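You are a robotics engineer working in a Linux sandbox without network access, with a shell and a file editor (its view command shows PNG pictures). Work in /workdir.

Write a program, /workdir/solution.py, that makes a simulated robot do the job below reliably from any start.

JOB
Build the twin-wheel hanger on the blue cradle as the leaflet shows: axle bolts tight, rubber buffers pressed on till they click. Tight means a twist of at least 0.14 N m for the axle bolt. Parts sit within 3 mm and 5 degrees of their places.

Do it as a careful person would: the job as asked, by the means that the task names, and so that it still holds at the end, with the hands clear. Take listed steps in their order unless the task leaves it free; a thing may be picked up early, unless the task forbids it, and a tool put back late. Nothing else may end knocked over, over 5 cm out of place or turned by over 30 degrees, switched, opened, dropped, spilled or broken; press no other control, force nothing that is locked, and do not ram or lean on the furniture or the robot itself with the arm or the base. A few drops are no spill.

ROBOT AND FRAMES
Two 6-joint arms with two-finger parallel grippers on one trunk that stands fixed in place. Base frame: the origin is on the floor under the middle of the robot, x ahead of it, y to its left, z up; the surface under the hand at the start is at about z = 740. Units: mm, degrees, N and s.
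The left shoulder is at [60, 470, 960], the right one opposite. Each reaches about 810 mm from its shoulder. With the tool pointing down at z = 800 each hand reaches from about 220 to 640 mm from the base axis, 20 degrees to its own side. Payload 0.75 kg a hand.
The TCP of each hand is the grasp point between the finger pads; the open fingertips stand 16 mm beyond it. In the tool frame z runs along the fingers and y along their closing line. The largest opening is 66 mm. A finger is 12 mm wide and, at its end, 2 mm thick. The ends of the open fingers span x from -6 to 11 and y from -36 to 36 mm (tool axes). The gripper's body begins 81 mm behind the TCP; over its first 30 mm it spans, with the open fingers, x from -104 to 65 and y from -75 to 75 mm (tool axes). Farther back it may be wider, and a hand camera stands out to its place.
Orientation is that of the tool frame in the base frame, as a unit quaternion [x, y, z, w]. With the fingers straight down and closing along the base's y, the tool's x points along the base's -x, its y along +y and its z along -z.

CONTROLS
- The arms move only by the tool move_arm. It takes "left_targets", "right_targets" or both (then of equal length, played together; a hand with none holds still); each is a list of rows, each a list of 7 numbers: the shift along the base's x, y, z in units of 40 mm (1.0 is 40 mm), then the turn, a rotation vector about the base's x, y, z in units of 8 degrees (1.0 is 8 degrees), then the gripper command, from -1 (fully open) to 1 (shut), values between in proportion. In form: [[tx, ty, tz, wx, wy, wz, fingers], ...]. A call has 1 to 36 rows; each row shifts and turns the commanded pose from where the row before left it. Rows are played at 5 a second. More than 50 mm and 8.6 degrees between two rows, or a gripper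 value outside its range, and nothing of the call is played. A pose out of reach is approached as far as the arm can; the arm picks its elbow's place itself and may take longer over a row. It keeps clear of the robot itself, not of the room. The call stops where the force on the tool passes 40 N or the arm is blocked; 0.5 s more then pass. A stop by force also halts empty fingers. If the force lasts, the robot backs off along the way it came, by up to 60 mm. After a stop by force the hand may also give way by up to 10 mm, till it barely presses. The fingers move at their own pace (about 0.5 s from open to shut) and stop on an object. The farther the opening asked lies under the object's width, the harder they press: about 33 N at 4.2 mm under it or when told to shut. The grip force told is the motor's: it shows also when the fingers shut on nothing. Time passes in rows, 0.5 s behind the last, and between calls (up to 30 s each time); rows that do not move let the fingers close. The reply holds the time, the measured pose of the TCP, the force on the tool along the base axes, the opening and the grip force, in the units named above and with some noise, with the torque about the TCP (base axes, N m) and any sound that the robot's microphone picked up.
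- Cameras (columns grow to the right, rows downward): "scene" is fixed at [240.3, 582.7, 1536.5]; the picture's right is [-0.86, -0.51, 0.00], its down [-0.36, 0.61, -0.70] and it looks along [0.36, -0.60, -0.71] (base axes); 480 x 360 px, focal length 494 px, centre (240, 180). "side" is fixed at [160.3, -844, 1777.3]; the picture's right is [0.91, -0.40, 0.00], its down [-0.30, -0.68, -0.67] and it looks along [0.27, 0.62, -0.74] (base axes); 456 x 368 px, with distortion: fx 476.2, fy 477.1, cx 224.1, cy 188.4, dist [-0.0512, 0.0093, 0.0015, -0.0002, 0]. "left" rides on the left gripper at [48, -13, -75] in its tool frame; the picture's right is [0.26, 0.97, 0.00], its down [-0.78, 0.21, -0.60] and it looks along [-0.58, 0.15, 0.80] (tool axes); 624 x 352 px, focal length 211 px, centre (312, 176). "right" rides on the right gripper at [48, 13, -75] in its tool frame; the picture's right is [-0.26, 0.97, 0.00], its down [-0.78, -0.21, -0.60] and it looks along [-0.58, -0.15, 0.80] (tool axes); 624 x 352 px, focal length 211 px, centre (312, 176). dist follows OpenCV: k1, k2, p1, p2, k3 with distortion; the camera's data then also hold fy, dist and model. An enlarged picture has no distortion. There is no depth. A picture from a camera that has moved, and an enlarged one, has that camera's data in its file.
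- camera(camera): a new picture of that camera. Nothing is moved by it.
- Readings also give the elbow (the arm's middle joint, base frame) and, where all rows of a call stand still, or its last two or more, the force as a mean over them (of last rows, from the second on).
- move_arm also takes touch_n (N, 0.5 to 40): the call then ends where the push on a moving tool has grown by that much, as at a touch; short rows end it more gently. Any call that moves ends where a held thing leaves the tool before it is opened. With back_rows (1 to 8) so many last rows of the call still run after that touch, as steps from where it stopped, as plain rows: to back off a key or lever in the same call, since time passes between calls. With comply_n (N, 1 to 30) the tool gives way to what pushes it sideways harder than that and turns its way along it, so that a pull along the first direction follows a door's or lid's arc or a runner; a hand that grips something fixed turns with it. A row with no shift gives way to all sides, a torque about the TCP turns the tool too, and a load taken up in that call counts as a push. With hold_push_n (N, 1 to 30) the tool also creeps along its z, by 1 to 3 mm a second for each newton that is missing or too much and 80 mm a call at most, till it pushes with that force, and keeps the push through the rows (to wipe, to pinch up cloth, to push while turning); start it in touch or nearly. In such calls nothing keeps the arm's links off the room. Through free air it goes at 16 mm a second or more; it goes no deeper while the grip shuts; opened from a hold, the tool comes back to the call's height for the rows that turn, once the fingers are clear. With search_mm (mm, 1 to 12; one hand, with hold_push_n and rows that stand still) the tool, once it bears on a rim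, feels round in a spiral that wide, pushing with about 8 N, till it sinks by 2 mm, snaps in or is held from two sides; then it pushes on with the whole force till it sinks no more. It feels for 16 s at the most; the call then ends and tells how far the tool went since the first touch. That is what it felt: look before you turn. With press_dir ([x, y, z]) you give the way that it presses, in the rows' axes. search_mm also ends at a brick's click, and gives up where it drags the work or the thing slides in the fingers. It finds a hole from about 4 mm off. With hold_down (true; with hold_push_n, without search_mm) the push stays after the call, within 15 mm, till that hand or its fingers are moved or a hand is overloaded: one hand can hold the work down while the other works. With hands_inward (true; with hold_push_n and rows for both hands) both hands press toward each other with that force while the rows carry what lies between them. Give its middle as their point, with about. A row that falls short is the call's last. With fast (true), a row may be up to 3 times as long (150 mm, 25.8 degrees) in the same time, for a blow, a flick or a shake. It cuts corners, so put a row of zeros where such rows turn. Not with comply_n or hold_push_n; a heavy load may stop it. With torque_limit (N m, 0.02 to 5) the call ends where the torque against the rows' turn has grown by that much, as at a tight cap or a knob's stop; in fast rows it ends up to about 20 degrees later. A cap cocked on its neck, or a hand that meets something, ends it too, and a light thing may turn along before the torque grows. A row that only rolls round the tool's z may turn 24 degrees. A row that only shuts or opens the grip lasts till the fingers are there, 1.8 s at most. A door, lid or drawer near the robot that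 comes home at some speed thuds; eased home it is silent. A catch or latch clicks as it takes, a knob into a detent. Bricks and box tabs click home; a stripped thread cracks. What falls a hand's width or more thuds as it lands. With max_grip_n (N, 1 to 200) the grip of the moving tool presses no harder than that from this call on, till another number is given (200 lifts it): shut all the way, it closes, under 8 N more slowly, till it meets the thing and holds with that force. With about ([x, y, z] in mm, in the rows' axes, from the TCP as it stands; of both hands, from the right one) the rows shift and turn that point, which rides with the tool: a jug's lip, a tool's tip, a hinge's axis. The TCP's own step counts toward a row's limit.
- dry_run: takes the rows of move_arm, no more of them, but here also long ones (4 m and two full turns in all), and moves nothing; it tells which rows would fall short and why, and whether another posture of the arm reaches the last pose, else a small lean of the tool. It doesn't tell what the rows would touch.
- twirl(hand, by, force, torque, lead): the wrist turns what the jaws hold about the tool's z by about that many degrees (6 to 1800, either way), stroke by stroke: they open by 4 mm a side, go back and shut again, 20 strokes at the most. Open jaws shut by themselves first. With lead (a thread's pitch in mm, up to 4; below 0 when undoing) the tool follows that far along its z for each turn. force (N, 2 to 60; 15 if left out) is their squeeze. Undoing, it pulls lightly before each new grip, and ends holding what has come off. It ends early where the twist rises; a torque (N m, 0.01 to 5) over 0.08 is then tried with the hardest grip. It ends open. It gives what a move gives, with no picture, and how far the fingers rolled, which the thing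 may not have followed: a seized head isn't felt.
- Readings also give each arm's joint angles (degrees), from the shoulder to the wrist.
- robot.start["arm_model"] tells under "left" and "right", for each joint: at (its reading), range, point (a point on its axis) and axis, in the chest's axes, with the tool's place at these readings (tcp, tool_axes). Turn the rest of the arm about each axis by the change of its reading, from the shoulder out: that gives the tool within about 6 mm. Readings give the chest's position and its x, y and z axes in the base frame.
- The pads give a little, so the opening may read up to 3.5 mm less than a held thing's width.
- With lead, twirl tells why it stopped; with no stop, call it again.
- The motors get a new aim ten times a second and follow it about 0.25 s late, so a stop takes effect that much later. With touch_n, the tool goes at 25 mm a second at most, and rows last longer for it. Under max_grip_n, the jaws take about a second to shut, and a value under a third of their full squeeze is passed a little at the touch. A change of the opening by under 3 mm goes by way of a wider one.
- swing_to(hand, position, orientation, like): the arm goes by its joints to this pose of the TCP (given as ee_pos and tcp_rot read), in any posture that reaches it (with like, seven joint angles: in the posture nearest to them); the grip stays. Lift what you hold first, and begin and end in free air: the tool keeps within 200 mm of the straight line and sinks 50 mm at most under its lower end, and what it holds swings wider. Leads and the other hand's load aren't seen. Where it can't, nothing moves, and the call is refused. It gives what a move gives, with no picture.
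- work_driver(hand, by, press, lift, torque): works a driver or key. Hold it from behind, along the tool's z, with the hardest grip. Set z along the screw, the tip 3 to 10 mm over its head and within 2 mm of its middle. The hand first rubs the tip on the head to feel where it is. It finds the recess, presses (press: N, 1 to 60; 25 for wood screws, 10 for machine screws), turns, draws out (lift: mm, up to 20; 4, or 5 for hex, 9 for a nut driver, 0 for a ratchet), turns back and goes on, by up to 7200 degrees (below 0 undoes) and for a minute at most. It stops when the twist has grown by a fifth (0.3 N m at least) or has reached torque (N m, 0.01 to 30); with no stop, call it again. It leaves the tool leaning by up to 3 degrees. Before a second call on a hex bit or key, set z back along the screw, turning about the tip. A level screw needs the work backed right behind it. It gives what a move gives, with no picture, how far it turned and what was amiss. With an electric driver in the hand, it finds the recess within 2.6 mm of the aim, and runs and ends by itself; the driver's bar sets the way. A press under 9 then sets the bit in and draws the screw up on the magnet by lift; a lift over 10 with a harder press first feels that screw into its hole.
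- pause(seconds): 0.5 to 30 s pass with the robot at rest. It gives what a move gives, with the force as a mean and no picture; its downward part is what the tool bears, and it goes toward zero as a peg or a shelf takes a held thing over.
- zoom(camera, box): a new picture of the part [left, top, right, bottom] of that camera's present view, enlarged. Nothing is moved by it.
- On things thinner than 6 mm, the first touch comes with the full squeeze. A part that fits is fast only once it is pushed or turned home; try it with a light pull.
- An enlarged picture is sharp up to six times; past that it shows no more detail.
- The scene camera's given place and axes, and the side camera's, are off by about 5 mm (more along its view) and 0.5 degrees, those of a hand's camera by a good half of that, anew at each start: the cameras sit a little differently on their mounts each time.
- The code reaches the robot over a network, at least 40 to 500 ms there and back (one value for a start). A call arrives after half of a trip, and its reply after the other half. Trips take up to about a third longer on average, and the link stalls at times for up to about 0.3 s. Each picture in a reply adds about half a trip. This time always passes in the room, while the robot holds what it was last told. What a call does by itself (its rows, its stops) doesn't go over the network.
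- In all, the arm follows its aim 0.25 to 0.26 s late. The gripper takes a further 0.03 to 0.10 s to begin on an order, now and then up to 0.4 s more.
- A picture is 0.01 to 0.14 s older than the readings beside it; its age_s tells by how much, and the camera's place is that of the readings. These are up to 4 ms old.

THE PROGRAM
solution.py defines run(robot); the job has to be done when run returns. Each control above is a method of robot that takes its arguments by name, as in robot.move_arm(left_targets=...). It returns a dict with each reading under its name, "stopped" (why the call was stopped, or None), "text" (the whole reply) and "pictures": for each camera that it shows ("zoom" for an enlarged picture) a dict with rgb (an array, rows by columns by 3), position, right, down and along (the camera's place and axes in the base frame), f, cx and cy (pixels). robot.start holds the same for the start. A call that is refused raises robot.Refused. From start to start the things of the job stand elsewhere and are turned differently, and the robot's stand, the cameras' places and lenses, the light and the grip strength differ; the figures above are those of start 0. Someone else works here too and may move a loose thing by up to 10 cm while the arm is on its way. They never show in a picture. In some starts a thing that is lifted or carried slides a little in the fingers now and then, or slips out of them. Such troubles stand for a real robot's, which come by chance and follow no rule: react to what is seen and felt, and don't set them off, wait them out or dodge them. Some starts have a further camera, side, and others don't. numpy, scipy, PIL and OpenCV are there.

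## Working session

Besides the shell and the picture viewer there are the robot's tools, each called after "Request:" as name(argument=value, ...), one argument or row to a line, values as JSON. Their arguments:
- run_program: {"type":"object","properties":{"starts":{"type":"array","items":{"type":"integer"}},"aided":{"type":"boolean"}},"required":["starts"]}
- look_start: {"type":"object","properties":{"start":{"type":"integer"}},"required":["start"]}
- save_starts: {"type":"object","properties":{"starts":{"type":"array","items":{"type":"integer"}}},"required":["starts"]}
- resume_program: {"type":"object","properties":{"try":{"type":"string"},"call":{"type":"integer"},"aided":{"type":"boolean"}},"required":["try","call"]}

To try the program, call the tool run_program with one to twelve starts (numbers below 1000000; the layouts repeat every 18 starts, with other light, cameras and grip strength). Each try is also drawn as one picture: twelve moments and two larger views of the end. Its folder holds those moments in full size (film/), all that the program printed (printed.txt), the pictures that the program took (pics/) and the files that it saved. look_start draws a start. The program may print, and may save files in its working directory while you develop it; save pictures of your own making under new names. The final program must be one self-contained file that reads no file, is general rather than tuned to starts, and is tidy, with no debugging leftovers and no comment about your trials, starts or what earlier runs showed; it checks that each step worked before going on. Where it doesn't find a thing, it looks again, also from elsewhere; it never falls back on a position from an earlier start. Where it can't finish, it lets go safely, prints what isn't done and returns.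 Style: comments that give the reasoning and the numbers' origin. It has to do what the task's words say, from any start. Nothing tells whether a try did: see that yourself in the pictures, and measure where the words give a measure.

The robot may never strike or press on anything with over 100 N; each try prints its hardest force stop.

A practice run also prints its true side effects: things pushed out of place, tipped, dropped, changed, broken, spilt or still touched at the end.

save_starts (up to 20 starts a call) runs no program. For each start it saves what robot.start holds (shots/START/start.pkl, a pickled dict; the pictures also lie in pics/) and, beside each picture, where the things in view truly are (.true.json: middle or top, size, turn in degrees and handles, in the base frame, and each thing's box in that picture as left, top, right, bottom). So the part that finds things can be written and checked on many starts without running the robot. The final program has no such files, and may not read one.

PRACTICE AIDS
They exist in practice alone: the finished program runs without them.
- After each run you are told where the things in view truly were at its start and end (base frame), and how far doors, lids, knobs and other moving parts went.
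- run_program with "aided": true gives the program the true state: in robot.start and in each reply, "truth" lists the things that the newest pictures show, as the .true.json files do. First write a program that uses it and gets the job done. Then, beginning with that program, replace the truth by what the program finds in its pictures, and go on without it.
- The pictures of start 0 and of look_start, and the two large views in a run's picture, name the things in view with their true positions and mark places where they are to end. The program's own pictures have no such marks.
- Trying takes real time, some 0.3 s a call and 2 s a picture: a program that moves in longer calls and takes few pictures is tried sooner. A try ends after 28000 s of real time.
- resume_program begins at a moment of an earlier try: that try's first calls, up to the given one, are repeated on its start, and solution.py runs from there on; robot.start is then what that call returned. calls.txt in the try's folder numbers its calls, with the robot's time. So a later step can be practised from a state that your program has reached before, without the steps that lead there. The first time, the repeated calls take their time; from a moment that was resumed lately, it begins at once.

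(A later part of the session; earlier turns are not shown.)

```bash
cd /workdir; cat src/j_job.py | tail -n +241
```

```text
        bush.T = level(bush.T, seat()[2, 3])
        self.accept(bush)

    def place_washer(self, side):
        """A washer is as wide as the flange under it: if it lands askew, fingers that close on both bring them into line."""
        washer, bush = self.choose('washer', side), self.seated('bush', side)
        seat = lambda: pose([*app(bush.T, 27 * UP)[:2], self.seat('washer', side)[2, 3]])
        tips_at = lambda height: raised(goal, seat()[2, 3] + height - self.fingertip_height(arm, goal))
        off = washer.p - seat()[:3, 3]
        if washer.held or norm(off) > 8:
            arm = self.fetch(washer, seat())
            goal = self.bring(arm, seat, 2.0)
            arm.lower(tips_at(0.5), self.lead_point(arm), 1.0, 6)
            arm.settle(tips_at(0.5), self.lead_point(arm), 0.6, 3)
        else:       # the fingers have to close along the line on which it is off
            poses = [(10 * (1 - (T[:2, 1] @ unit(off[:2])) ** 2), T) for key, _, poses in grips(washer, seat()) if key[1] == 'top' for _, T in poses]
            (_, goal, opening), arm = min(((self.room().easiest(arm, poses, 26, washer), arm) for arm in self.arms), key=lambda way: way[0][0])
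            if goal is None:
                raise Trouble('the washer is out of reach')
            self.use(arm)
            self.travel(arm, raised(goal, HOVER), FULLY_OPEN)
            self.locate(arm, washer)
            self.descend(arm, tips_at(-2.5), opening)
            arm.settle(tips_at(-2.5), TIP, 1.0)
            arm.set_fingers(washer.width - 0.5)      # they just touch; a squeeze would shoot the washer out like a pip
        self.let_go(arm)
        if norm(self.inspect(arm, washer, seat)[:2]) > 1.8:      # so much the bush's chamfer takes up
            raise Trouble('the washer is not in line with its bush')
        self.accept(washer)

    def place_bolt(self, side):
        """The tip is aimed at the washer's hole, and from there on at the thread."""
        loose = lambda: raised(self.seat('bolt', side), THREAD)
        if 'bolt' in self.missing() and self.lost_at is not None and norm((self.lost_at - loose()[:3, 3])[:2]) < 15:
            bolt = Part('bolt')     # it may have fallen into its hole
            bolt.T = loose()
            if self.find_standing(self.go_to_bolt(bolt)[0], bolt, side) is not None:
                return self.built.append(bolt)
        if not self.seated('washer', side):
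            for bolt in [part for part in self.loose if part.name == 'bolt' and norm(part.p - loose()[:3, 3]) < 5]:
                stage = min(filter(bolt.at_rest, self.stages(bolt)), key=lambda T: self.plan(bolt, T, [])[0])
                self.set_down(self.fetch(bolt, stage, False), stage)      # it stands in the washer's way
            self.place_washer(side)
        bolt, washer = self.choose('bolt', side), self.seated('washer', side)
        planned = raised(loose(), 14)       # from here it may fall the rest of the way
        arm = self.fetch(bolt, planned)
        entry = SEATS['washer'] + washer.height - SEATS['bolt'] - THREAD
        goal = self.bring(arm, lambda: pose([*washer.p[:2], loose()[2, 3]]), entry, planned, watched=True, beside=washer)
        on_axle = self.tool_for(arm, loose(), goal)
        with self.relying_on(washer, arm):
            self.insert(arm, entry, (goal, 3.5), (on_axle, 9))
        arm.lower(raised(on_axle, max(washer.p[2] + 4 - self.fingertip_height(arm, on_axle), 1)), self.lead_point(arm), 2.0, 8, patience=5)
        note('bolt in', bolt.p - loose()[:3, 3])
        self.let_go(arm)
        self.rise(arm)
        bolt.T = loose()
        if self.find_standing(arm, bolt, side) is None:
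            self.forget(bolt)
            raise Trouble('the bolt is not seen standing in its bush')
        if not has_colour(self.sight(arm, (washer.middle, 20)), washer, self.known):
            self.unseat(washer)
            self.forget(washer)
            raise Trouble('there is no washer under the bolt')
        self.accept(bolt)

    def find_standing(self, arm, bolt, side):
        """Measures a bolt that stands in its bush; gives its height over its seat, or None if it is not there.
        The second look is from a little higher, where it glints differently."""
        was = bolt.T
        for again in (False, True):
            if again:
                self.step_back(arm)
            view = self.sight(arm, (app(self.seat('bolt', side), (bolt.grip + 2) * UP), 22))
            seat, start, options = self.seat('bolt', side), view.T, []
            for height, yaw in product((0.5, THREAD), (0, 20, 40)):
                bolt.T, view.T = raised(seat, height) @ pose(R=rz(yaw)), start
                tilt = 0.6 + height / 6
                freedom = Freedom(bolt, [0.8, 0.8, 1.5, tilt, tilt, 7], pose(app(self.frame.T, [0, side * AXLE_Y, FORK_TOP])))
                options.append((fit(view, [bolt], [freedom, Freedom(view, view.doubt)], self.known)[bolt][0] - height / 300, bolt.T))
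            share, bolt.T = max(options, key=lambda option: option[0])
            note('stands', round(share, 2), bolt.p - seat[:3, 3])
            if share > 0.45:
                return bolt.p[2] - seat[2, 3]
        bolt.T = was

    def go_to_bolt(self, bolt):
        """Takes a hand over a bolt that stands; gives the arm, the lean and the first azimuth with which a stroke
        of 60 degrees round it is easiest."""
        room, options = self.room(), []
        for arm, lean, first in product(self.arms, range(10, 55, 5), range(-90, 150, 10)):
            poses = [head_grip(bolt, lean, first - turn) for turn in (0, 30, 60)]
            cost = sum(strain(arm, T) for T in poses)
            if cost < np.inf:
                options.append((cost + sum(room.crowding(T, 34, bolt) for T in poses), arm, lean, first))
        cost, arm, lean, first = min(options, key=lambda option: option[0], default=[np.inf] * 4)
        if cost == np.inf:
            raise Trouble('the bolt is out of reach')
        note('turn', arm.side[0], lean, first, round(cost, 1))
        self.use(arm)
        self.travel(arm, raised(head_grip(bolt, lean, first - 30), HOVER), FULLY_OPEN)
        return arm, lean, first

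    def tighten(self, side):
        """The leaning hand swings round the bolt in strokes of 60 degrees, from one pair of flats to the next.

        Once the bolt is tight, the head's corners prise the fingers apart. Against the hardest grip that takes
        about 0.3 N m, twice what is asked, and the thread bears it."""
        bolt = self.seated('bolt', side)
        arm, lean, first = self.go_to_bolt(bolt)
        height = self.find_standing(arm, bolt, side)
        if height is None:
            raise Trouble('the head of the bolt is not to be made out')
        tool = lambda azimuth: raised(head_grip(bolt, lean, azimuth), -min(height, THREAD + 1))      # as for the seated head
        arc = lambda start, end: [arm.joints(tool(azimuth)) for azimuth in np.linspace(start, end, 13)[1:]]
        start = first - (first - heading(bolt.T[:, 0]) - 30) % 60       # here the fingers face two flats
        arm.follow(arm.line(raised(tool(start), HOVER)))
        self.descend(arm, tool(start), 34)
        arm.set_fingers(0, max_grip_n=HARDEST)
        flats, twists = 18.6, [0.0, 0.0]        # the flats are 19 mm apart, and the pads give
        for stroke in range(28):
            # Near its seat the bolt is felt in short steps, so that the fingers never ride over the corners.
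            near, azimuth = min(height, THREAD) - stroke * PITCH / 6 < 1.3, start
            while azimuth > first - 60:
                step = 60 if not near else 15 if twists[-1] < np.median(twists) + 0.07 and arm.width < flats + 0.3 else 6
                arm.follow(arc(azimuth, max(azimuth - step, first - 60)), 40, 0, bool(azimuth == start), push=2)
                if not 15 < arm.width < 23:
                    raise Trouble('the fingers have lost the head of the bolt')
                idle, azimuth, flats = np.median(twists), azimuth - step, min(flats, arm.width)
                twists.append(arm.twist)
                if min(twists[-2:]) > idle + 0.2 or (arm.width > flats + 0.9 and arm.twist > idle + 0.004 * arm.squeeze):
                    note('tight', stroke, arm.width, idle, twists[-5:], arm.squeeze)
                    self.let_go(arm, 6)
                    self.rise(arm)
                    height = self.find_standing(arm, bolt, side)
                    if height is None or height > THREAD / 2 + 0.3:
                        raise Trouble('the bolt is stiff, but its head is not seen on the washer')
                    return
            arm.follow(arc(first - 60, first), 40, 34, True)
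            start = first
        raise Trouble('the bolt does not get tight')

    def askew(self):
        """Tells if the frame's play on its pins takes one of its ends near the 3 mm that are allowed."""
        ends = [[0, STUD_Y, 0], [0, -STUD_Y, 0]]
        return norm(app(self.frame.T, ends) - app(self.cradle.T @ FRAME_SEAT, ends), axis=1).max() > 2.2

    def place_buffer(self, side):
        """Only the click tells that a buffer is home: without it, it stands just 1 mm higher. It takes some 7 N."""
        buffer, seat = self.choose('buffer', side), lambda: self.seat('buffer', side)
        entry, clicked = STUD_TOP - PLATE, lambda: any(arm.clicked for arm in self.arms)
        on_stud, last = not buffer.held and norm(buffer.p - seat()[:3, 3]) < entry, self.seated('buffer', -side)
        if not on_stud:
            for arm in self.arms:
                arm.clicked = False
        if not clicked() or (last and self.askew()):
            upright = on_stud and angle(buffer.T[:3, 2], UP) < 8      # one that sits cocked is lifted off first
            arm = self.fetch(buffer, seat(), not on_stud)
            if not upright:
                goal = self.bring(arm, seat, entry, watched=True)
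                if arm.lower(raised(goal, entry - 5), self.lead_point(arm), 1.0, 10, 2, 35) > 2.5:
                    raise Trouble('the buffer does not go onto its stud')
            try:
                arm.set_fingers(0, max_grip_n=25)
                for push in (4, 6, 9, 12, 16, 20):
                    down = np.clip(buffer.p[2] - seat()[2, 3], 0, 3.5) + 0.5
                    arm.follow(arm.line(raised(arm.T, -down)), 2, push=push)
                    if clicked():
                        break
                note('buffer', arm.clicked, push, buffer.p - seat()[:3, 3])
                arm.relax()
                # The bolts have turned the frame to the end of its play; the buffer is a handle to set it straight.
                home = app(self.cradle.T @ FRAME_SEAT, [0, side * STUD_Y, 0])
                arm.settle(pose([*(home - buffer.p)[:2], 0]) @ arm.T, self.lead_point(arm), 0.6, 6)
                straighten = about(app(self.cradle.T, PIVOT), rz(-heading(self.frame.T[:, 0])))
                for thing in self.built:
                    thing.T = straighten @ thing.T
            finally:        # pulled up, it would take the frame along
                self.let_go(arm)
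            if norm(self.inspect(arm, buffer, seat)) > 3 or not clicked():
                raise Trouble('the buffer has not clicked home')
            note('yaw', heading(self.frame.T[:, 0]))
            if last and self.askew():
                raise Trouble('the frame stands askew on its pins')
        self.accept(buffer)

    def clear_up(self):
        for arm in self.arms:
            if arm.part:
                self.put_away(arm)
            self.park(arm)

    def attempt(self, words, action):
        """Does a step, with up to 15 tries; tells if it is done."""
        for _ in range(15):
            try:
                if self.upset:
                    self.recover()
                self.upset = False
                action()
                mark(self, words)
                return True
            except (Trouble, self.refused, ValueError, IndexError) as trouble:      # the last two: a fit with nothing to go by
                print(f'{words}: {trouble}')
                self.upset = True
        return False


def run(robot):
    job = Job(robot)
    left = list(job.steps)
    while left and job.attempt(left[0], job.steps[left[0]]):
        del left[0]
    if not job.attempt('take the hands clear', job.clear_up):
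        left.append('take the hands clear')
    print('Not done: ' + '; '.join(left) if left else 'The hanger is built.')
```

```bash
cd /workdir; cat dev/t46.py; python3 dev/t46.py '040*' 3 2>&1 | tail -60; cat /tmp/t56.out; ls /tmp/p_new.pkl
```

```text
exec(open('/workdir/dev/lib.py').read())
for r in sorted(glob.glob('/workdir/runs/'+sys.argv[1])):
    L=loadlog(r); M={e['n']:e for e in L if e['kind']=='move'}; P={e['n']:e for e in L if e['kind']=='play'}
    for e in L:
        if e['kind']=='note' and e['text'].startswith('tight'):
            n=e['n']; bolt=[b['T'] for f in L if f['kind']=='fit' and f['by']=='find_standing' and f['n']<n for b in f['bodies']][-1]
            row=[]
            for k in range(n-int(sys.argv[2]),n+1):
                m,p=M[k],P[k]; lever=(p['T'][:3,3]-bolt[:3,3])/1000
                Mz=m['M'][2]+np.cross(lever,m['F'])[2]
                az=heading(p['T'][:3,2]); aimaz=heading(chain(p['aim'])[2][:3,2])-heading(chain(p['q'])[2][:3,2])
                row.append(f"{az:.0f}:{m['w']:.1f}/{Mz:.2f}")
            print(r[-3:],n,e['text'].split()[-1],' '.join(row))
306 576 33.0 -31:18.0/0.28 -37:18.0/0.14 -43:18.0/0.25 -49:18.7/0.36
306 845 32.6 16:18.0/0.17 9:18.0/0.42 70:34.0/-0.07 64:18.4/0.51
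307 622 33.2 -70:17.8/0.17 -10:34.0/0.02 -16:17.8/0.32 -22:18.1/0.28
307 771 33.0 49:17.8/0.08 33:18.1/0.20 28:18.1/0.38 21:18.6/0.34
309 547 28.0 10:18.1/0.24 70:34.1/-0.05 64:18.2/0.22 58:19.0/0.45
309 693 28.4 11:18.0/0.21 70:34.0/-0.02 64:18.1/0.36 58:18.4/0.52
310 671 33.3 -22:18.0/0.18 -29:18.0/0.21 -35:18.0/0.37 -41:18.0/0.49
310 842 32.9 51:18.0/0.42 45:18.0/0.26 40:18.4/0.46 32:19.4/0.35
311 651 20.8 -30:18.0/0.09 -45:18.0/0.07 -61:18.5/0.25 -66:19.0/0.23
311 803 21.0 -26:18.0/0.19 -32:18.2/0.18 -37:18.8/0.14 -44:19.5/0.22
314 645 20.0 -30:18.2/0.06 -47:18.2/0.14 -52:18.9/0.25 -58:19.6/0.18
314 806 20.2 63:18.2/0.10 48:18.2/0.16 42:18.5/0.18 36:19.2/0.20
315 612 21.5 -16:18.1/0.17 -22:18.1/0.22 -28:18.4/0.35 -35:19.3/0.31
315 773 21.2 10:18.1/0.11 70:34.0/-0.04 64:18.1/0.31 58:18.3/0.37
317 597 30.9 -46:17.9/0.07 -61:18.2/0.29 -67:18.6/0.23 -71:19.0/0.39
317 738 30.4 59:17.9/0.24 53:17.9/0.18 46:18.1/0.33 40:18.4/0.39
320 707 21.7 -3:18.0/0.05 -18:18.0/0.10 -31:18.4/0.32 -37:19.0/0.24
320 887 21.5 -71:18.0/0.22 -10:34.3/-0.01 -16:18.4/0.29 -22:19.4/0.22
321 697 32.7 -31:17.9/0.05 -45:17.9/0.10 -61:17.9/0.31 -68:18.2/0.50
321 837 33.0 -16:17.9/0.09 -31:17.9/0.10 -45:18.2/0.30 -51:18.7/0.28
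322 589 33.2 19:18.1/0.19 80:34.0/-0.03 74:18.1/0.49 67:18.1/0.50
322 728 33.6 64:17.8/0.09 48:17.8/0.21 43:18.1/0.42 36:18.1/0.41
323 709 25.9 -71:18.1/0.17 -11:34.0/-0.01 -17:18.1/0.26 -23:18.1/0.43
323 855 25.8 23:18.1/0.21 19:18.1/0.28 80:34.0/-0.01 74:18.9/0.46ls: cannot access '/tmp/p_new.pkl': No such file or directory
```

```bash
cd /workdir; cat src/e_arm.py
```

```text
# ----------------------------------------------------------------------------------------------
# The arms
# ----------------------------------------------------------------------------------------------

# Links as in robot.start["arm_model"]. The upper arm has a kink of 59.55 mm.
UPPER_ARM, KINK, FOREARM, HAND = np.hypot(300, 59.55), np.degrees(np.arctan2(59.55, 300)), 300.0, 199.75
# The joints' ranges less a margin for their lag; the wrist keeps clear of its singular, straight pose.
LOWEST, HIGHEST = np.array([-150, -80, 26, -165, 12, -170]), np.array([150, 68.5, 165, 165, 121, 170])
SOFTNESS = np.array([0.3, 0.21, 0.16, 0.7, 0.58, 5.5])      # degrees for each N m, from pressing on the bench
WIND_UP = np.array([1.2, 1.8, 1.2, 1.5, 1.5, 2.5])          # a tool that is stuck is pushed by no more: some 6 to 10 N
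MOST_LAG = np.array([0.7, 1.1, 1.4, 0.7, 0.8, 1.1])         # a steady lag beyond this comes from a touch, not from the joints
FULLY_OPEN = 66.0


def chain(q):
    """A point on each joint's axis, the axes and the tool's pose, all from the shoulder."""
    waist = rz(q[0])
    forearm = waist @ ry(q[1] + q[2])
    rolled = forearm @ rz(q[3])
    R = rolled @ ry(q[4]) @ rz(q[5])
    elbow = UPPER_ARM * (waist @ ry(q[1] + KINK))[:, 2]
    wrist = elbow + FOREARM * forearm[:, 2]
    return (np.array([0 * UP, 0 * UP, elbow, wrist, wrist, wrist]),
            np.array([UP, waist[:, 1], waist[:, 1], forearm[:, 2], rolled[:, 1], R[:, 2]]), pose(wrist + HAND * R[:, 2], R))


def jacobian(q, point=(0, 0, 0)):
    """The shift (mm) of a point in the tool's frame and the tool's turn, for each degree of each joint."""
    points, axes, T = chain(q)
    return np.r_[np.cross(axes, app(T, point) - points).T * RAD, axes.T]


def joints_for(T):
    """The elbow-up joint angles for a tool pose given from the shoulder; out of reach the arm is straight."""
    wrist = T[:3, 3] - HAND * T[:3, 2]
    d, slope = norm(wrist), angle(UP, wrist)
    a, b = (np.degrees(np.arccos(np.clip((m * m + d * d - n * n) / (2 * m * d), -1, 1)))
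            for m, n in ((UPPER_ARM, FOREARM), (FOREARM, UPPER_ARM)))
    M = (rz(heading(wrist)) @ ry(slope + b)).T @ T[:3, :3]
    return np.array([heading(wrist), slope - a - KINK, a + b + KINK, heading(M[:, 2]), angle(UP, M[:, 2]), heading([-M[2, 0], M[2, 1]])])


def tool_axes(azimuth, lean):
    """Fingers down, closing level, their tips swung by lean toward the azimuth; the camera is behind them."""
    return rz(azimuth) @ ry(180 - lean)


def pose_error(wanted, actual, point=(0, 0, 0)):
    return np.r_[app(wanted, point) - app(actual, point), rotvec(wanted[:3, :3] @ actual[:3, :3].T)]


class Trouble(Exception):
    """Something did not go as planned; the step may be tried again."""


class Arm:
    """One arm, moved by true poses.

    Two errors lie between a command and the truth. The joints lag behind their aims by their sag and by a
    band of friction: both are learnt from the readings (lag) and added to each command. The readings are
    off by joint offsets, which the hand's camera measures (offsets, shift), and by a small rest that holds
    only near the last picture (local)."""

    def __init__(self, robot, side):
        self.robot, self.side = robot, side
        self.shoulder = np.round(robot.start['chest position']) + [60, 470 * SIDES[side], 0]
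        self.offsets, self.shift, self.local = np.zeros(6), np.zeros(3), np.eye(4)
        # All places are counted from the cradle, so the shift and the waist also take up the error of its first guess.
        askew = np.r_[1, np.zeros(5), np.cross(UP, self.shoulder - [500, 0, 0]) * RAD]
        self.model_doubt = np.diag([0.7, 0.6, 0.6, 2, 1.2, 2.5, 15, 15, 2]) ** 2 + 1.5 ** 2 * np.outer(askew, askew)
        self.reset_lag()
        self.way, self.opening, self.load = np.zeros(6), FULLY_OPEN, 0.0
        self.part = self.in_hand = self.source = self.aim = self.grey = None
        self.troubles, self.clicked = 0, False
        self.take(robot.start)
        self.mount = inv(self.read) @ Picture(robot.start['pictures'][side]).read

    # ---- readings and the model ----

    def take(self, reply):
        self.read = pose(reply[self.side + '_ee_pos'], Rotation.from_quat(reply[self.side + '_tcp_rot']).as_matrix())
        self.q = joints_for(pose(-self.shoulder) @ self.read)
        self.width, self.squeeze = reply[self.side + '_gripper_width'], reply[self.side + '_finger_force']
        self.twist = reply[self.side + '_moment'][2]
        self.clicked |= any(line.startswith('heard') and ('snap' in line or 'click' in line) for line in reply['text'].splitlines())
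        self.carry_along()

    def carry_along(self):
        if self.part:
            self.part.T = self.T @ self.in_hand

    def model(self, q):
        return pose(self.shoulder + self.shift) @ chain(q + self.offsets)[2]

    @property
    def T(self):
        return self.local @ self.model(self.q)

    def links(self, q):
        """Points along the middle of the forearm and of the hand."""
        points, _, T = chain(q)
        return self.shoulder + self.shift + np.vstack([np.linspace(points[2], points[3], 10), np.linspace(points[3], T[:3, 3], 8)])

    def joints(self, T):
        return joints_for(pose(-self.shoulder - self.shift) @ inv(self.local) @ T) - self.offsets

    def sag(self, q, push=0.0):
        """How far the aims must lie from the joints to bear the arm and its load, and to push down (N)."""
        points, axes, T = chain(q)
        elbow, wrist = points[2], points[3]
        # Weights in N with their places and the number of joints that bear them.
        weights = ((6.0, elbow * 2 / 3, 2), (5.6, (elbow + wrist) / 2, 3), (7.5, app(T, [-20, 0, -100]), 6),
                   (self.load - push, app(T, [0, 0, 10]), 6))
        return SOFTNESS * sum(w / 1000 * (np.cross(p - points, UP) * axes).sum(1) * (np.arange(6) < n) for w, p, n in weights)

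    def aim_for(self, q, push=0.0):
        return q + self.sag(q, push) + self.lag[:6] + self.way * self.lag[6:]

    def reset_lag(self):
        """Each joint's steady lag and half the width of its band (degrees), as they are on average."""
        self.lag = np.r_[np.zeros(6), 0.22, 0.85, 0.36, 0.12, 0.05, 0.3]
        self.lag_doubt = np.diag(np.r_[0.1, 0.4, 0.4, 0.3, 0.3, 0.3, 0.08, 0.12, 0.12, 0.06, 0.04, 0.08]) ** 2

    def learn_lag(self, travelled):
        """A Kalman step on the joints that were at an edge of their band. Aims jitter by 0.7 mm and 0.25 degrees."""
        self.lag_doubt[:6, :6] += np.diag([0.3, 1, 1, 1, 1, 1]) * 0.2 ** 2 * min(0.02 + travelled / 150, 1)
        use = (abs(self.way) == 1) | (np.arange(6) >= 3)
        to_joints = np.linalg.inv(jacobian(self.q))
        noise = to_joints @ np.diag([0.7] * 3 + [0.25] * 3) ** 2 @ to_joints.T + 0.07 ** 2 * np.eye(6)
        H = np.c_[np.eye(6), np.diag(self.way)][use]
        gain = self.lag_doubt @ H.T @ np.linalg.inv(H @ self.lag_doubt @ H.T + noise[use][:, use])
        self.lag += gain @ np.clip(self.aim - self.aim_for(self.q), -1, 1)[use]
        self.lag[:6] = np.clip(self.lag[:6], -MOST_LAG, MOST_LAG)
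        self.lag_doubt -= gain @ H @ self.lag_doubt

    # ---- commands ----

    def swing(self, q):
        """Goes to these joints by an absolute command; rows are relative, so this tells where the aim is."""
        aim = np.clip(q, LOWEST - 3, HIGHEST + 1) + self.sag(q) + self.lag[:6]
        T = pose(self.shoulder) @ chain(aim)[2]
        like = np.insert(aim * ([-1, 1, 1, -1, 1, -1] if self.side == 'left' else 1), 2, 0)
        self.take(self.robot.swing_to(hand=self.side, position=T[:3, 3].tolist(), like=like.tolist(),
                                      orientation=Rotation.from_matrix(T[:3, :3]).as_quat().tolist()))
        self.aim, self.way = aim, np.zeros(6)

    def play(self, aims, **options):
        """Plays a row for each aim (more if it is too long for one)."""
        poses, rows = [chain(u)[2] for u in [self.aim, *aims]], []
        for a, b in zip(poses, poses[1:]):
            step = pose_error(b, a)
            n = int(max(norm(step[:3]) / 48, norm(step[3:]) / 8.4)) + 1
            rows += [[*(step[:3] / n / 40).tolist(), *(step[3:] / n / 8).tolist(), float(1 - 2 * self.opening / FULLY_OPEN)]] * n
        self.aim = aims[-1]
        for i in range(0, len(rows), 36):
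            reply = self.robot.move_arm(**{self.side + '_targets': rows[i:i + 36]}, **options)
            self.take(reply)
            if reply['stopped']:
                raise Trouble(f"the {self.side} arm was {reply['stopped']}")

    def aims_along(self, path, push=0.0):
        """Aims that take the joints along a path; each is put at the edge of its band that it moves toward."""
        aims, rest = [], self.q.copy()
        for q in path:
            moving = abs(q - rest) > 0.08
            self.way, rest = np.where(moving, np.sign(q - rest), self.way), np.where(moving, q, rest)
            aims.append(self.aim_for(q, push))
        return aims

    def follow(self, path, speed=40.0, opening=None, fingers_first=False, push=None):
        """Along a path of joint angles at up to speed mm a row, easing out so that nothing overshoots.
        With a push (N, downward) the tool is in touch with something; otherwise it has to arrive."""
        path = np.array([self.q, *path])
        if abs(np.diff(path, axis=0)).max() > 90:
            raise Trouble(f'the {self.side} wrist would have to turn over on its way')
        poses = [chain(q)[2] for q in path]
        steps = [pose_error(b, a) for a, b in zip(poses, poses[1:])]
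        length = np.cumsum([0] + [max(norm(s[:3]), 5 * norm(s[3:]), 4.5 * abs(d).max(), 1e-6) for s, d in zip(steps, np.diff(path, axis=0))])
        marks, step = [length[-1]], min(speed, 5.0)
        while marks[0] > 1.3 * step:
            marks.insert(0, marks[0] - step)
            step = min(speed, 2.5 * step)
        self.opening = self.opening if opening is None else opening
        aims = self.aims_along(np.array([np.interp(marks, length, joint) for joint in path.T]).T, push or 0)
        self.play([self.aim] * fingers_first + aims + aims[-1:] * int(length[-1] > 40))
        if push is None:
            short = pose_error(chain(path[-1])[2], chain(self.q)[2])
            if norm(short[:3]) > 18 or norm(short[3:]) > 5:     # three times what the joints' friction explains
                self.reset_lag()
                raise Trouble(f'the {self.side} arm did not get where it was sent')
            self.learn_lag(length[-1])

    def line(self, goal, start=None):
        """Joint angles along the straight way to a pose."""
        start = self.T if start is None else start
        step = pose_error(goal, start)
        n = int(max(norm(step[:3]) / 10, norm(step[3:]) / 4)) + 1
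        return [self.joints(pose(start[:3, 3] + step[:3] * s, rot(step[3:] * s) @ start[:3, :3])) for s in np.arange(1, n + 1) / n]

    def nudge(self, goal, point, planned=np.zeros(6)):
        """One small step that brings a point of the tool toward its goal; gives the shift that was commanded.

        Each mm of command adds jitter, so the step is kept close to the planned one, and a joint doesn't turn
        back across its band for a small gain: the others make up for it, at the price of up to 1.5 degrees."""
        error = pose_error(goal, self.T, point)
        scale = np.array([0.2, 0.2, 0.4] + [1.5 if norm(error[3:]) < 1.5 else 0.12] * 3)
        moving = np.array([100, 30, 30, 60, 80, 8])
        turning_back = np.array([60, 150, 100, 0, 0, 8]) * (planned * self.way >= -abs(planned[:3]).max() / 4)      # unless it is planned to
        A, error, options = jacobian(self.q, point) / scale[:, None], error / scale, []
        for free in product((True, False), repeat=4):
            free = np.r_[free[:3], True, True, free[3]]
            B = A * free
            step = np.linalg.solve(B.T @ B + np.diag(moving), B.T @ error + moving * planned * free)
            options.append((((B @ step - error) ** 2 + moving * (step - planned) ** 2 + turning_back * (step * self.way < 0)).sum(), step))
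        step = min(options, key=lambda option: option[0])[1]
        way = np.where(abs(step) > [0, 0, 0, 0.05, 0.03, 0], np.sign(step), self.way)
        aim, self.way = self.aim + (way - self.way) * self.lag[6:], way
        lead = aim - self.aim_for(self.q)
        step = np.clip(step, np.minimum(-WIND_UP - lead, 0), np.maximum(WIND_UP - lead, 0))
        self.play([aim + step])
        return jacobian(self.q, point)[:3] @ step

    def settle(self, goal, point, within=0.5, tries=4):
        for _ in range(tries):
            error = pose_error(goal, self.T, point)
            if norm(error[:2]) < within and abs(error[2]) < 1.2 and norm(error[3:]) < 2:
                break
            self.nudge(goal, point)

    def lead(self, point):
        """How far the command lies sideways of a point of the tool, beyond what the joints' lag explains."""
        return jacobian(self.q, point)[:2] @ (self.aim - self.aim_for(self.q))

    def lower(self, goal, point, step=1.5, give=8.0, guided=-np.inf, patience=0, way=None, caught=lambda: False):
        """Takes a point of the tool straight down to its goal, and tells how high over that it ends.

        The arm is soft, so a touch shows as a command that runs ahead of the tool: give (mm) of that, 2 to 3 N,
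        ends it. With patience it first feels round for a hole in so many steps of a spiral. Under the height
        guided, or once it is caught, the hole leads the way and nothing is corrected sideways. A way gives the
        pose for each height."""
        ahead, felt, way = 0.0, 0, way or partial(raised, goal)
        for _ in range(80 + patience):
            error = pose_error(goal, self.T, point)[:3]
            height, touching, led = -error[2], ahead > give, -error[2] < guided or caught()
            if height < 0.4 or (touching and (felt >= patience or led)):
                break
            felt += touching
            aside = -error * [1, 1, 0] if led else 0.06 * felt * rz(35 * felt)[:, 0]
            down = 0 if touching else min(step, max(height / 2, 0.6))
            commanded = self.nudge(pose(aside) @ way(height - down), point, self.joints(way(height - down)) - self.joints(way(height)))
            sunk = height + pose_error(goal, self.T, point)[2]
            ahead = max(ahead + max(-commanded[2], down / 3) - sunk, 0)      # a wound-up arm takes no more steps, but is stuck too
        return -pose_error(goal, self.T, point)[2]

    def relax(self):
        """Puts each aim in the middle of its band: the arm stays where it is and presses on nothing."""
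        self.way = np.zeros(6)
        self.play([self.aim_for(self.q)])

    def set_fingers(self, opening, **options):
        self.opening = min(opening, FULLY_OPEN)
        self.play([self.aim] * 2, **options)

    # ---- the hand's camera ----

    def look(self, *spots):
        """A picture, and an enlarged one of each spot (centre, radius)."""
        view = View(Picture(self.robot.camera(camera=self.side)['pictures'][self.side]), self.T @ self.mount)
        view.q, view.grey, view.fingers = self.q, self.grey, make_fingers(self.width, inv(self.mount))
        view.mask_fingers(view.pictures[0])
        for centre, radius in spots:
            self.enlarge(view, centre, radius)
        return view

    def enlarge(self, view, centre, radius):
        wide = view.pictures[0]
        depth = max(app(inv(view.T), centre)[2], 20)
        half = wide.size / 2 * np.clip(2.3 * radius * wide.f / depth / wide.size[1], 1 / 6, 0.8)     # sharp up to six times
        middle = np.clip(view.project(centre), half, wide.size - half)
        reply = self.robot.zoom(camera=self.side, box=np.r_[middle - half, middle + half].tolist())
        view.pictures.append(Picture(reply['pictures']['zoom']))
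        view.mask_fingers(view.pictures[-1])

    def enlarged(self, view, centre, radius):
        """A copy of a view, with the wide picture and a new enlarged one."""
        close = copy(view)
        close.pictures = view.pictures[:1]
        self.enlarge(close, centre, radius)
        return close

    def find_mount(self, view):
        """The camera sits some mm off its given place on the hand: the fingers in its pictures tell where."""
        self.enlarge(view, app(self.T, [0, 0, 8]), 48)
        fingers, seen = make_fingers(self.width, np.eye(4)), View(view.pictures[0], self.mount.copy())
        seen.pictures = view.pictures
        for finger in fingers:
            finger.held = True
        found = fit(seen, fingers, [Freedom(seen, [3, 3, 3, 0.25, 0.25, 0.25])])
        if min(share for share, _ in found.values()) < 0.5:
            raise Trouble(f'the {self.side} fingers are not to be made out')
        self.mount, view.T, view.fingers = seen.T, self.T @ seen.T, make_fingers(self.width, inv(seen.T))
        for picture in view.pictures:
            view.mask_fingers(picture)

    def sighting_jacobian(self, q):
        return np.c_[jacobian(q + self.offsets, self.mount[:3, 3]), np.eye(6, 3)]

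    def camera_doubt(self, q):
        """How far the camera may be off the model: by its own doubt, and by 1 mm and 0.3 degrees that it can't explain."""
        H = self.sighting_jacobian(q)
        return H @ self.model_doubt @ H.T + np.diag([1.0] * 3 + [0.3] * 3) ** 2

    def believe(self, view, doubt):
        """A Kalman step on the model; and from here on the tool is taken to be where this fitted view puts it."""
        H = self.sighting_jacobian(view.q)
        before = self.camera_doubt(view.q)
        gain = self.model_doubt @ H.T @ np.linalg.inv(before)
        step = gain @ pose_error(view.T, self.model(view.q) @ self.mount)
        self.offsets, self.shift = self.offsets + step[:6], self.shift + step[6:]
        self.model_doubt = self.model_doubt - gain @ (before - doubt) @ gain.T
        self.local = view.T @ inv(self.mount) @ inv(self.model(view.q))
        self.carry_along()
```

```bash
cd /workdir; cat src/i_hands.py
```

```text
# ----------------------------------------------------------------------------------------------
# Handling: measuring from close by, picking up and setting down
# ----------------------------------------------------------------------------------------------

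WEIGHT = dict(frame=4.7, wheel=0.4, bush=0.15, washer=0.05, bolt=0.35, buffer=0.05)     # N, from their sizes
HARDEST, EMPTY = 200, 3.0       # the squeeze that lifts the limit, and the opening under which nothing is held
SQUEEZE = dict(frame=HARDEST, wheel=15, bush=25, washer=12, bolt=25, buffer=15)         # N
PIVOT = np.array([np.mean(PINS), 0, 0])     # on the cradle; the frame has some 2 degrees of play about it


class Hands(Bench):
    # ---- measuring ----

    def sight(self, arm, spot, hiding=()):
        """A view, with the arm measured against the cradle and the hanger as far as they are in it."""
        view = arm.look(spot)
        start = view.T = arm.model(view.q) @ arm.mount
        arm.believe(view, arm.camera_doubt(view.q))
        before = [thing.T for thing in self.built]
        camera = Freedom([view, arm.part] if arm.part else view, arm.camera_doubt(view.q))
        play = [Freedom(self.built, [0.3, 0.3, 0, 0, 0, 1], self.cradle.T @ pose(PIVOT))] if self.built else []
        found = fit(view, [self.cradle, *self.built[:1]], [camera, *play], [*self.known, *hiding]).values()
        count = sum(n for _, n in found)
        if count < 60 or sum(share * n for share, n in found) < FOUND * count:
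            view.T, camera.doubt = start, arm.camera_doubt(view.q)
            for thing, T in zip(self.built, before):
                thing.T = T
        view.doubt = camera.doubt + np.diag([0.3] * 3 + [0.1] * 3) ** 2
        arm.believe(view, view.doubt)
        return view

    def step_back(self, arm):
        arm.follow(arm.line(pose([-12, 12 * SIDES[arm.side], 20]) @ arm.T), 15)

    def locate(self, arm, thing, seat=None):
        """Measures a thing from close by, and if need be from a little higher, where it glints differently.
        If it isn't about where it was, it has to be looked for anew."""
        lying = 45 < angle(thing.T[:3, 2], UP) < 135
        for again in (False, True):
            if again:
                self.step_back(arm)
            view = self.sight(arm, (thing.middle, thing.radius + 10))
            start, was, options = view.T, seat() if seat else thing.T, []
            for wider in (1, 2.5):
                view.T, thing.T = start, was
                rest = [3, 4, 4] if wider > 1 and (thing.name != 'bolt' or thing.fallen) else [0.5] * 3     # it may lie on other things
                sigma = wider * np.r_[3, 3, 2, 2, 2, 2] if thing is self.frame else [2.5 * wider, 2.5 * wider, *rest, 5 * wider * lying]
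                share, count = fit(view, [thing], [Freedom(thing, sigma, pose(thing.middle)), Freedom(view, view.doubt)], self.known)[thing]
                if count > 25 and (thing is self.frame or has_colour(view, thing, self.known)):
                    options.append((share - 0.13 * (wider > 1 and thing.name == 'bolt') - 0.05 * (wider > 1), thing.T, view.T))
                    if share > (0.6 if thing.name in ('frame', 'bolt') else 0.8):
                        break
            if not seat and thing is not self.frame and thing.fallen and not any(option[0] > 0.8 for option in options):
                view.T = start      # from afar, one pose is easily taken for another
                score, T = self.best_pose(view, app(was, thing.centre), thing)
                if score > 0.7:
                    options.append((score - 0.1, T, start))
            share, thing.T, view.T = max(options, key=lambda option: option[0], default=(0, was, start))
            if share > (0.45 if thing.name == 'bolt' else 0.58):
                arm.believe(view, view.doubt)
                return view
            thing.T, view.T = was, start
        self.forget(thing)
        if isinstance(thing, Part):
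            self.scan(arm, view, [thing.name])
            self.mistaken.append(self.lost_at)
        raise Trouble(f'the {thing.name} is not where it was expected')

    def post_watcher(self, arm, place):
        """Takes the other hand to where it sees a place from the side, past this hand's body. The robot halts
        an arm whose middle line comes within some 115 mm of the other's, so they keep well apart."""
        other, options = self.arms[1 - self.arms.index(arm)], []
        for turn, distance in product((0, 15, -15, 30, -30, 45, -45), (235, 280)):
            azimuth = heading(place - other.shoulder) + turn
            T = pose([*place[:2], BENCH + 125], rz(azimuth)) @ pose([-distance, 0, 0], tool_axes(0, 20))
            sight = app(inv(arm.T), np.linspace(place, app(T, other.mount[:3, 3]), 60))
            past = np.maximum(BODY[0] - sight, sight - BODY[1]).max(1).min()
            apart = norm(other.links(other.joints(T))[:, None] - arm.links(arm.q), axis=-1).min()
            if strain(other, T) < np.inf:
                options.append((max(175 - apart, 0) / 5 + max(8 - past, 0) / 3 + abs(turn) / 20 + distance / 45, T))
        if options:
            self.travel(other, min(options, key=lambda option: option[0])[1], FULLY_OPEN)
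            return other

    def measure_hold(self, arm, spot, watcher=None):
        """Measures the arm and how the thing sits in its fingers; gives the views. The thing turns most easily
        about their closing line, and may have slid."""
        self.check_grip(arm)
        part, views = arm.part, [self.sight(watcher, spot, make_fingers(arm.width, arm.T))] if watcher else []
        views.append(self.sight(arm, spot))
        options, watched_from = [], views[0].T
        if part.name == 'bolt' and abs(arm.in_hand[1, 2]) < 0.5:      # the opening tells if flats or corners face the fingers
            arm.in_hand = arm.in_hand @ pose(R=rz(heading(arm.in_hand[1, :2]) - 90 * (arm.width > 19.6)))
        pads = arm.T @ pose(TIP - [0, 0, 4])
        for slid, turned in [(1, 0), (3.5, 0)] + [(2, turned) for turned in (15, -15, 30, -30) if watcher]:
            part.T, views[0].T = pads @ pose(R=ry(turned)) @ inv(pads) @ arm.T @ arm.in_hand, watched_from
            freedom = Freedom(part, [1.5 * slid, 0.6, 1.5 * slid, 1.5 * slid, 3 * slid, 1.5 * slid], pads)
            share, count = fit(views, [part], [freedom] + [Freedom(view, view.doubt) for view in views[:-1]],
                               self.known + make_fingers(arm.width, arm.T))[part]
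            options.append(((share - 0.08 * (slid > 1)) * (count > 15), part.T))
            if options[-1][0] > 0.78:
                break
        share, T = max(options, key=lambda option: option[0])
        seen = share > (0.4 if part.name in ('bolt', 'washer') else 0.6)        # bright metal has faint edges
        if seen:
            arm.in_hand = inv(arm.T) @ T
        arm.carry_along()
        if not seen:
            raise Trouble(f'the {part.name} is not to be seen in the hand')
        return views

    # ---- picking up ----

    def descend(self, arm, goal, opening, over=6.0):
        """From the height of a look, takes the open fingers down round a thing; the last stretch goes by feel.
        Tells how far they stay short."""
        arm.follow(arm.line(raised(goal, over + 1), raised(goal, HOVER)), 10, opening, fingers_first=True)
        arm.settle(raised(goal, over), TIP, 1.0, 3)
        return arm.lower(goal, TIP, 2.0, 10)

    @contextmanager
    def risking(self, tool):
        """If what is done within goes wrong, this tool pose is shunned from then on."""
        self.failed.append(tool)
        yield
        self.failed.pop()

    def take_hold(self, arm, thing, in_hand):
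        arm.part, arm.in_hand, thing.held = thing, in_hand, True
        arm.load, arm.source, arm.troubles = WEIGHT[thing.name], thing.T, 0

    def pick(self, arm, key, thing):
        """Grips a thing where it lies. If a look from close by shows it elsewhere, the hand goes there and looks again."""
        self.use(arm)
        over = None
        for _ in range(3):
            room = self.room(thing)
            room.favourite = over
            way = room.reaches([arm], thing, thing.T, [(arm, key)]).get((arm, key))
            if not way:
                raise Trouble(f'the {thing.name} is out of reach')
            _, goal, opening, width = way
            if over is not None and (abs(pose_error(goal, over)) < 10).all():
                break
            over = goal
            with self.risking(goal):
                self.travel(arm, raised(goal, HOVER), FULLY_OPEN)
            self.locate(arm, thing)
        with self.risking(goal):
            if self.descend(arm, goal, opening) > 5:        # a fingertip may have landed on it
                self.rise(arm)
                note('wider')
                if self.descend(arm, goal, min(opening + 8, FULLY_OPEN)) > 5.5:
                    raise Trouble(f'the fingers do not get down round the {thing.name}')
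            note('short', round(arm.T[2, 3] - goal[2, 3], 1))
            arm.set_fingers(0, max_grip_n=SQUEEZE[thing.name])
            if not width - 5.5 < arm.width < width + 2:
                raise Trouble(f'the grip on the {thing.name} failed')
        # The closing fingers push the thing to the middle between them, and turn it square to them.
        hold = inv(arm.T) @ thing.T
        if thing is self.frame:
            square, point = turn_onto(hold[:3, 1] * np.sign(hold[1, 1]), [0, 1, 0]), FORK_GRIP * [1, key[1][0], 1]
        elif key[1] == 'pinch':
            square, point = turn_onto(hold[:3, 2] * np.sign(hold[1, 2]), [0, 1, 0]), PINCHES[thing.name][0] * UP
        else:
            square, point = turn_onto(hold[:3, 2], hold[:3, 2] * [1, 0, 1]), (SHANKS[thing.name][0] if key[1] == 'shank' else thing.grip) * UP
        point = app(hold, point)
        self.take_hold(arm, thing, pose([0, -point[1], 0]) @ about(point, square) @ hold)

    def stages(self, thing):
        """Free places on the cradle where a thing can be set down for a new grip, each 2 mm over its floor."""
        if thing is self.frame:     # on both pads, with its tail beside the pins
            places = [pose([17, 55 * side, PLATE]) for side in (1, -1)]
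        elif thing.name == 'wheel':
            places = [pose([-10, 50 * side, PLATE]) for side in (1, -1)]
        else:
            ways = [(0, 0)] if thing.name != 'bolt' else []
            if thing.name == 'bolt' or angle(thing.T[:3, 2], UP) > 45:       # what lies badly is first laid down better
                ways += [(tilt, yaw) for tilt in thing.rests if 0 < tilt < 180 for yaw in range(0, 360, 45)]
            if not thing.at_rest(thing.T):      # what leans on something may be set down as it is, to topple
                ways += [(angle(thing.T[:3, 2], UP), yaw) for yaw in range(0, 360, 45)]
            places = [pose([-65, 65 * side, 0]) @ thing.resting(*way) for side in (1, -1) for way in ways]
        places = [raised(self.cradle.T @ place, CRADLE_TOP + 2) for place in places]
        return [T for T in places if all(norm(app(T, thing.centre) - part.middle) > 50 for part in self.loose if part is not thing)]

    def plan(self, thing, seat, stages):
        """The arm and grip that take a thing to its seat. Where no one grip serves well at both ends, they take
        it to a stage instead. Costs up to 7 are easy; a stage costs 4."""
        here, there = (self.room(thing, T).reaches(self.arms, thing, T) for T in (thing.T, seat))
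        best = *best_carry(here, there), None
        for stage in stages:
            if best[0] > 7 and (abs(pose_error(stage, thing.T)) > 15).any():
                between = self.room(thing).reaches(self.arms, thing, stage, {*here, *there})
                cost, arm, key = best_carry(here, between)
                cost += min(best_carry(between, there)[0], 25) + 4
                best = min(best, (cost, arm, key, stage), key=lambda plan: plan[0])
        return best

    def fetch(self, thing, seat, may_lift=True):
        """Grips a thing so that it can be put on its seat; gives the arm."""
        for _ in range(4):
            if thing.held:
                return next(arm for arm in self.arms if arm.part is thing)
            cost, arm, key, stage = self.plan(thing, seat, self.stages(thing) if may_lift else [])
            note(thing.name, arm and arm.side[0], key, round(cost, 1), 'stage' * (stage is not None))
            if arm is None:     # it may not be there at all, or lie otherwise
                self.forget(thing)
                self.mistaken.append(self.lost_at)
                break
            self.pick(arm, key, thing)
            if stage is not None:
                self.set_down(arm, stage)
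        raise Trouble(f'there is no way to grip the {thing.name}')

    # ---- carrying and setting down ----

    def check_grip(self, arm):
        if arm.width < EMPTY:
            raise Trouble(f'the {arm.part.name} has slipped from the fingers')

    def tool_for(self, arm, target, like):
        """The tool pose that gives the held thing this pose. A round part only needs its axis to be right."""
        R = target[:3, :3]
        if arm.part is not self.frame:
            R = turn_onto((like @ arm.in_hand)[:3, 2], R[:, 2]) @ (like @ arm.in_hand)[:3, :3]
        return pose(target[:3, 3], R) @ inv(arm.in_hand)

    def easiest_hold(self, arm, target):
        """The cost and the tool pose of the easiest way to hold the thing in a pose; a round one may be spun."""
        poses = [target @ pose(R=rz(spin)) @ inv(arm.in_hand) for spin in ([0] if arm.part is self.frame else range(0, 360, 5))]
        room = self.room(arm.part, target)
        cost, goal, _ = room.easiest(arm, [(0, T) for T in poses], arm.width, arm.part)
        if goal is not None:
            return cost, goal
        # At need the fingertips may touch first, for they go by feel; the gripper's body has to stay clear.
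        dearer = lambda T: 50 if room.gap(app(T, hand_points(arm.width)[1])) > 5 else np.inf
        return min(((strain(arm, T) + dearer(T), T) for T in poses), key=lambda option: option[0])

    def carry(self, arm, target, height, planned=None):
        """Takes the held thing to a height over a pose, holding it as is easiest in the planned pose."""
        cost, goal = self.easiest_hold(arm, target if planned is None else planned)
        if cost == np.inf:
            raise Trouble(f'the {arm.part.name} is held so that it does not reach its place')
        goal = self.tool_for(arm, target, goal)
        self.use(arm)
        self.rise(arm, 25)      # slowly, for it may stand on a peg
        self.travel(arm, raised(goal, height))
        return goal

    def bring(self, arm, target, entry=0.0, planned=None, watched=False, beside=None):
        """Brings the held thing to 3 mm over a pose's entry, measured from close by; gives the tool pose at the
        target. That is a function, as it may be known better after each look. The hand's own camera can't tell
        a long part's tilt, so the other hand may watch; it also measures a loose part beside the target."""
        part = arm.part
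        goal = self.carry(arm, target(), entry + HOVER, planned)
        self.measure_hold(arm, (part.middle - HOVER / 2 * UP, part.radius + HOVER / 2))
        watcher = None
        for look in range(4):
            goal = self.tool_for(arm, target(), goal)
            if not allowed(arm.joints(raised(goal, entry))):
                raise Trouble(f'the {part.name} has turned in the fingers')
            if look and (abs(pose_error(raised(goal, entry + 10), arm.T)) < [6, 6, 8, 5, 5, 5]).all():
                break
            arm.follow(arm.line(raised(goal, entry + 10)), 8)
            watcher = watcher or watched and self.post_watcher(arm, part.p)
            views = self.measure_hold(arm, (part.middle - 8 * UP, part.radius + 12), watcher)
            if beside:
                scene = self.known + make_fingers(arm.width, arm.T)
                share, _ = fit(views, [beside], [Freedom(beside, [1.5, 1.5, 0.3, 0, 0, 0])], scene)[beside]
                note('beside', round(share, 2))
                if share < 0.42 or not all(has_colour(view, beside, scene) for view in views):
                    self.unseat(beside)
                    raise Trouble(f'the {beside.name} is out of its place')
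        else:
            raise Trouble(f'the {part.name} does not keep still in the fingers')
        self.take_aim(arm, raised(goal, entry))
        return goal

    def take_aim(self, arm, goal):
        """Comes down in steps to 3 mm over a pose, so that no joint has to cross its band on the last stretch."""
        point = self.lead_point(arm)
        for height in (7, 4):
            arm.nudge(raised(goal, height), point)
        arm.settle(raised(goal, 3), point)

    def insert(self, arm, entry, *stages):
        """Takes the tip of the held part into a hole; each stage is a tool pose to aim at and a depth under the entry.

        The arm jitters by more than the hole's play, so the tip may land on the rim. To feel about there for
        long would turn the part in the fingers: it is lifted and aimed anew instead. A tip that does not follow
        7 mm of command sideways is caught, and more would make it jump. Then it takes a new look."""
        point, width = self.lead_point(arm), arm.width
        for again in range(3):
            if again:
                top = raised(arm.T, 16)
                arm.follow([*arm.line(top), *arm.line(raised(stages[0][0], entry + 10), top)], 8)
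                self.take_aim(arm, raised(stages[0][0], entry))
            free = arm.lead(point)
            caught = lambda: norm(arm.lead(point) - free) > 7
            for goal, depth in stages:
                left = arm.lower(raised(goal, entry - depth), point, 1.0, 6, patience=5, caught=caught)
            note('peck', arm.part.name, round(left, 1), pose_error(goal, arm.T, point)[:2], round(arm.width - width, 1), 'caught' if caught() else '')
            self.check_grip(arm)
            if abs(arm.width - width) > 0.7:
                raise Trouble(f'the {arm.part.name} has moved in the fingers')
            if norm(pose_error(goal, arm.T, point)[:2]) > 3.5 or (left > 1.5 and caught()):
                break
            if left <= 1.5:
                return
        raise Trouble(f'the {arm.part.name} does not go into its hole')

    def lead_point(self, arm):
        """The point of the held thing that has to be most exact, in the tool's frame."""
        return app(arm.in_hand, PIVOT - [FRAME_SEAT[0, 3], 0, 0] if arm.part is self.frame else [0, 0, 0])

    def fingertip_height(self, arm, tool):
        return app(tool, hand_points(arm.width)[0])[:, 2].min()

    def let_go(self, arm, room=5.0):
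        part, arm.part, arm.load = arm.part, None, 0.0
        if part:
            part.held = False
        arm.set_fingers(arm.width + 2 + 2 * room)

    def rise(self, arm, height=HOVER):
        arm.follow(arm.line(raised(arm.T, height)), 10)

    def set_down(self, arm, stage):
        """By feel; the next grip begins with a look anyway."""
        part = arm.part
        goal = self.carry(arm, stage, 10)
        self.check_grip(arm)
        arm.lower(raised(goal, -12), app(arm.in_hand, part.centre), 2.0, 8)
        part.T = pose([*part.p[:2], stage[2, 3] - 2], stage[:3, :3])
        arm.part = None
        part.held = False
        self.let_go(arm)
        self.rise(arm)

    def put_away(self, arm):
        part = arm.part
        places = self.stages(part) + [raised(arm.source, 2)] * (part.name in ('wheel', 'bolt'))
        if not places:
            raise Trouble(f'there is no room to set the {part.name} down')
        self.set_down(arm, min(places, key=lambda place: self.easiest_hold(arm, place)[0]))

    def recover(self):
        """After trouble: makes each arm's command known again and takes its hand clear. A thing that is still
        held gets one more try with the same grip, and is then set down."""
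        for arm in sorted(self.arms, key=lambda arm: arm.part is not None):
            try:
                arm.swing(arm.q)
            except arm.robot.Refused:       # next to the other arm or the trunk, only rows take it away
                arm.aim = arm.q
            part = arm.part
            if not part or arm.width < EMPTY:
                self.let_go(arm)
                if part:
                    self.forget(part)
            if arm.T[2, 3] < CARRY_HEIGHT + 30:
                self.rise(arm)
            if not arm.part and any(other.part for other in self.arms):
                self.park(arm)
        for arm in self.arms:
            if arm.part:
                arm.troubles += 1
                if arm.troubles > 1:
                    self.failed.append(arm.source @ inv(arm.in_hand))
                    self.put_away(arm)
```

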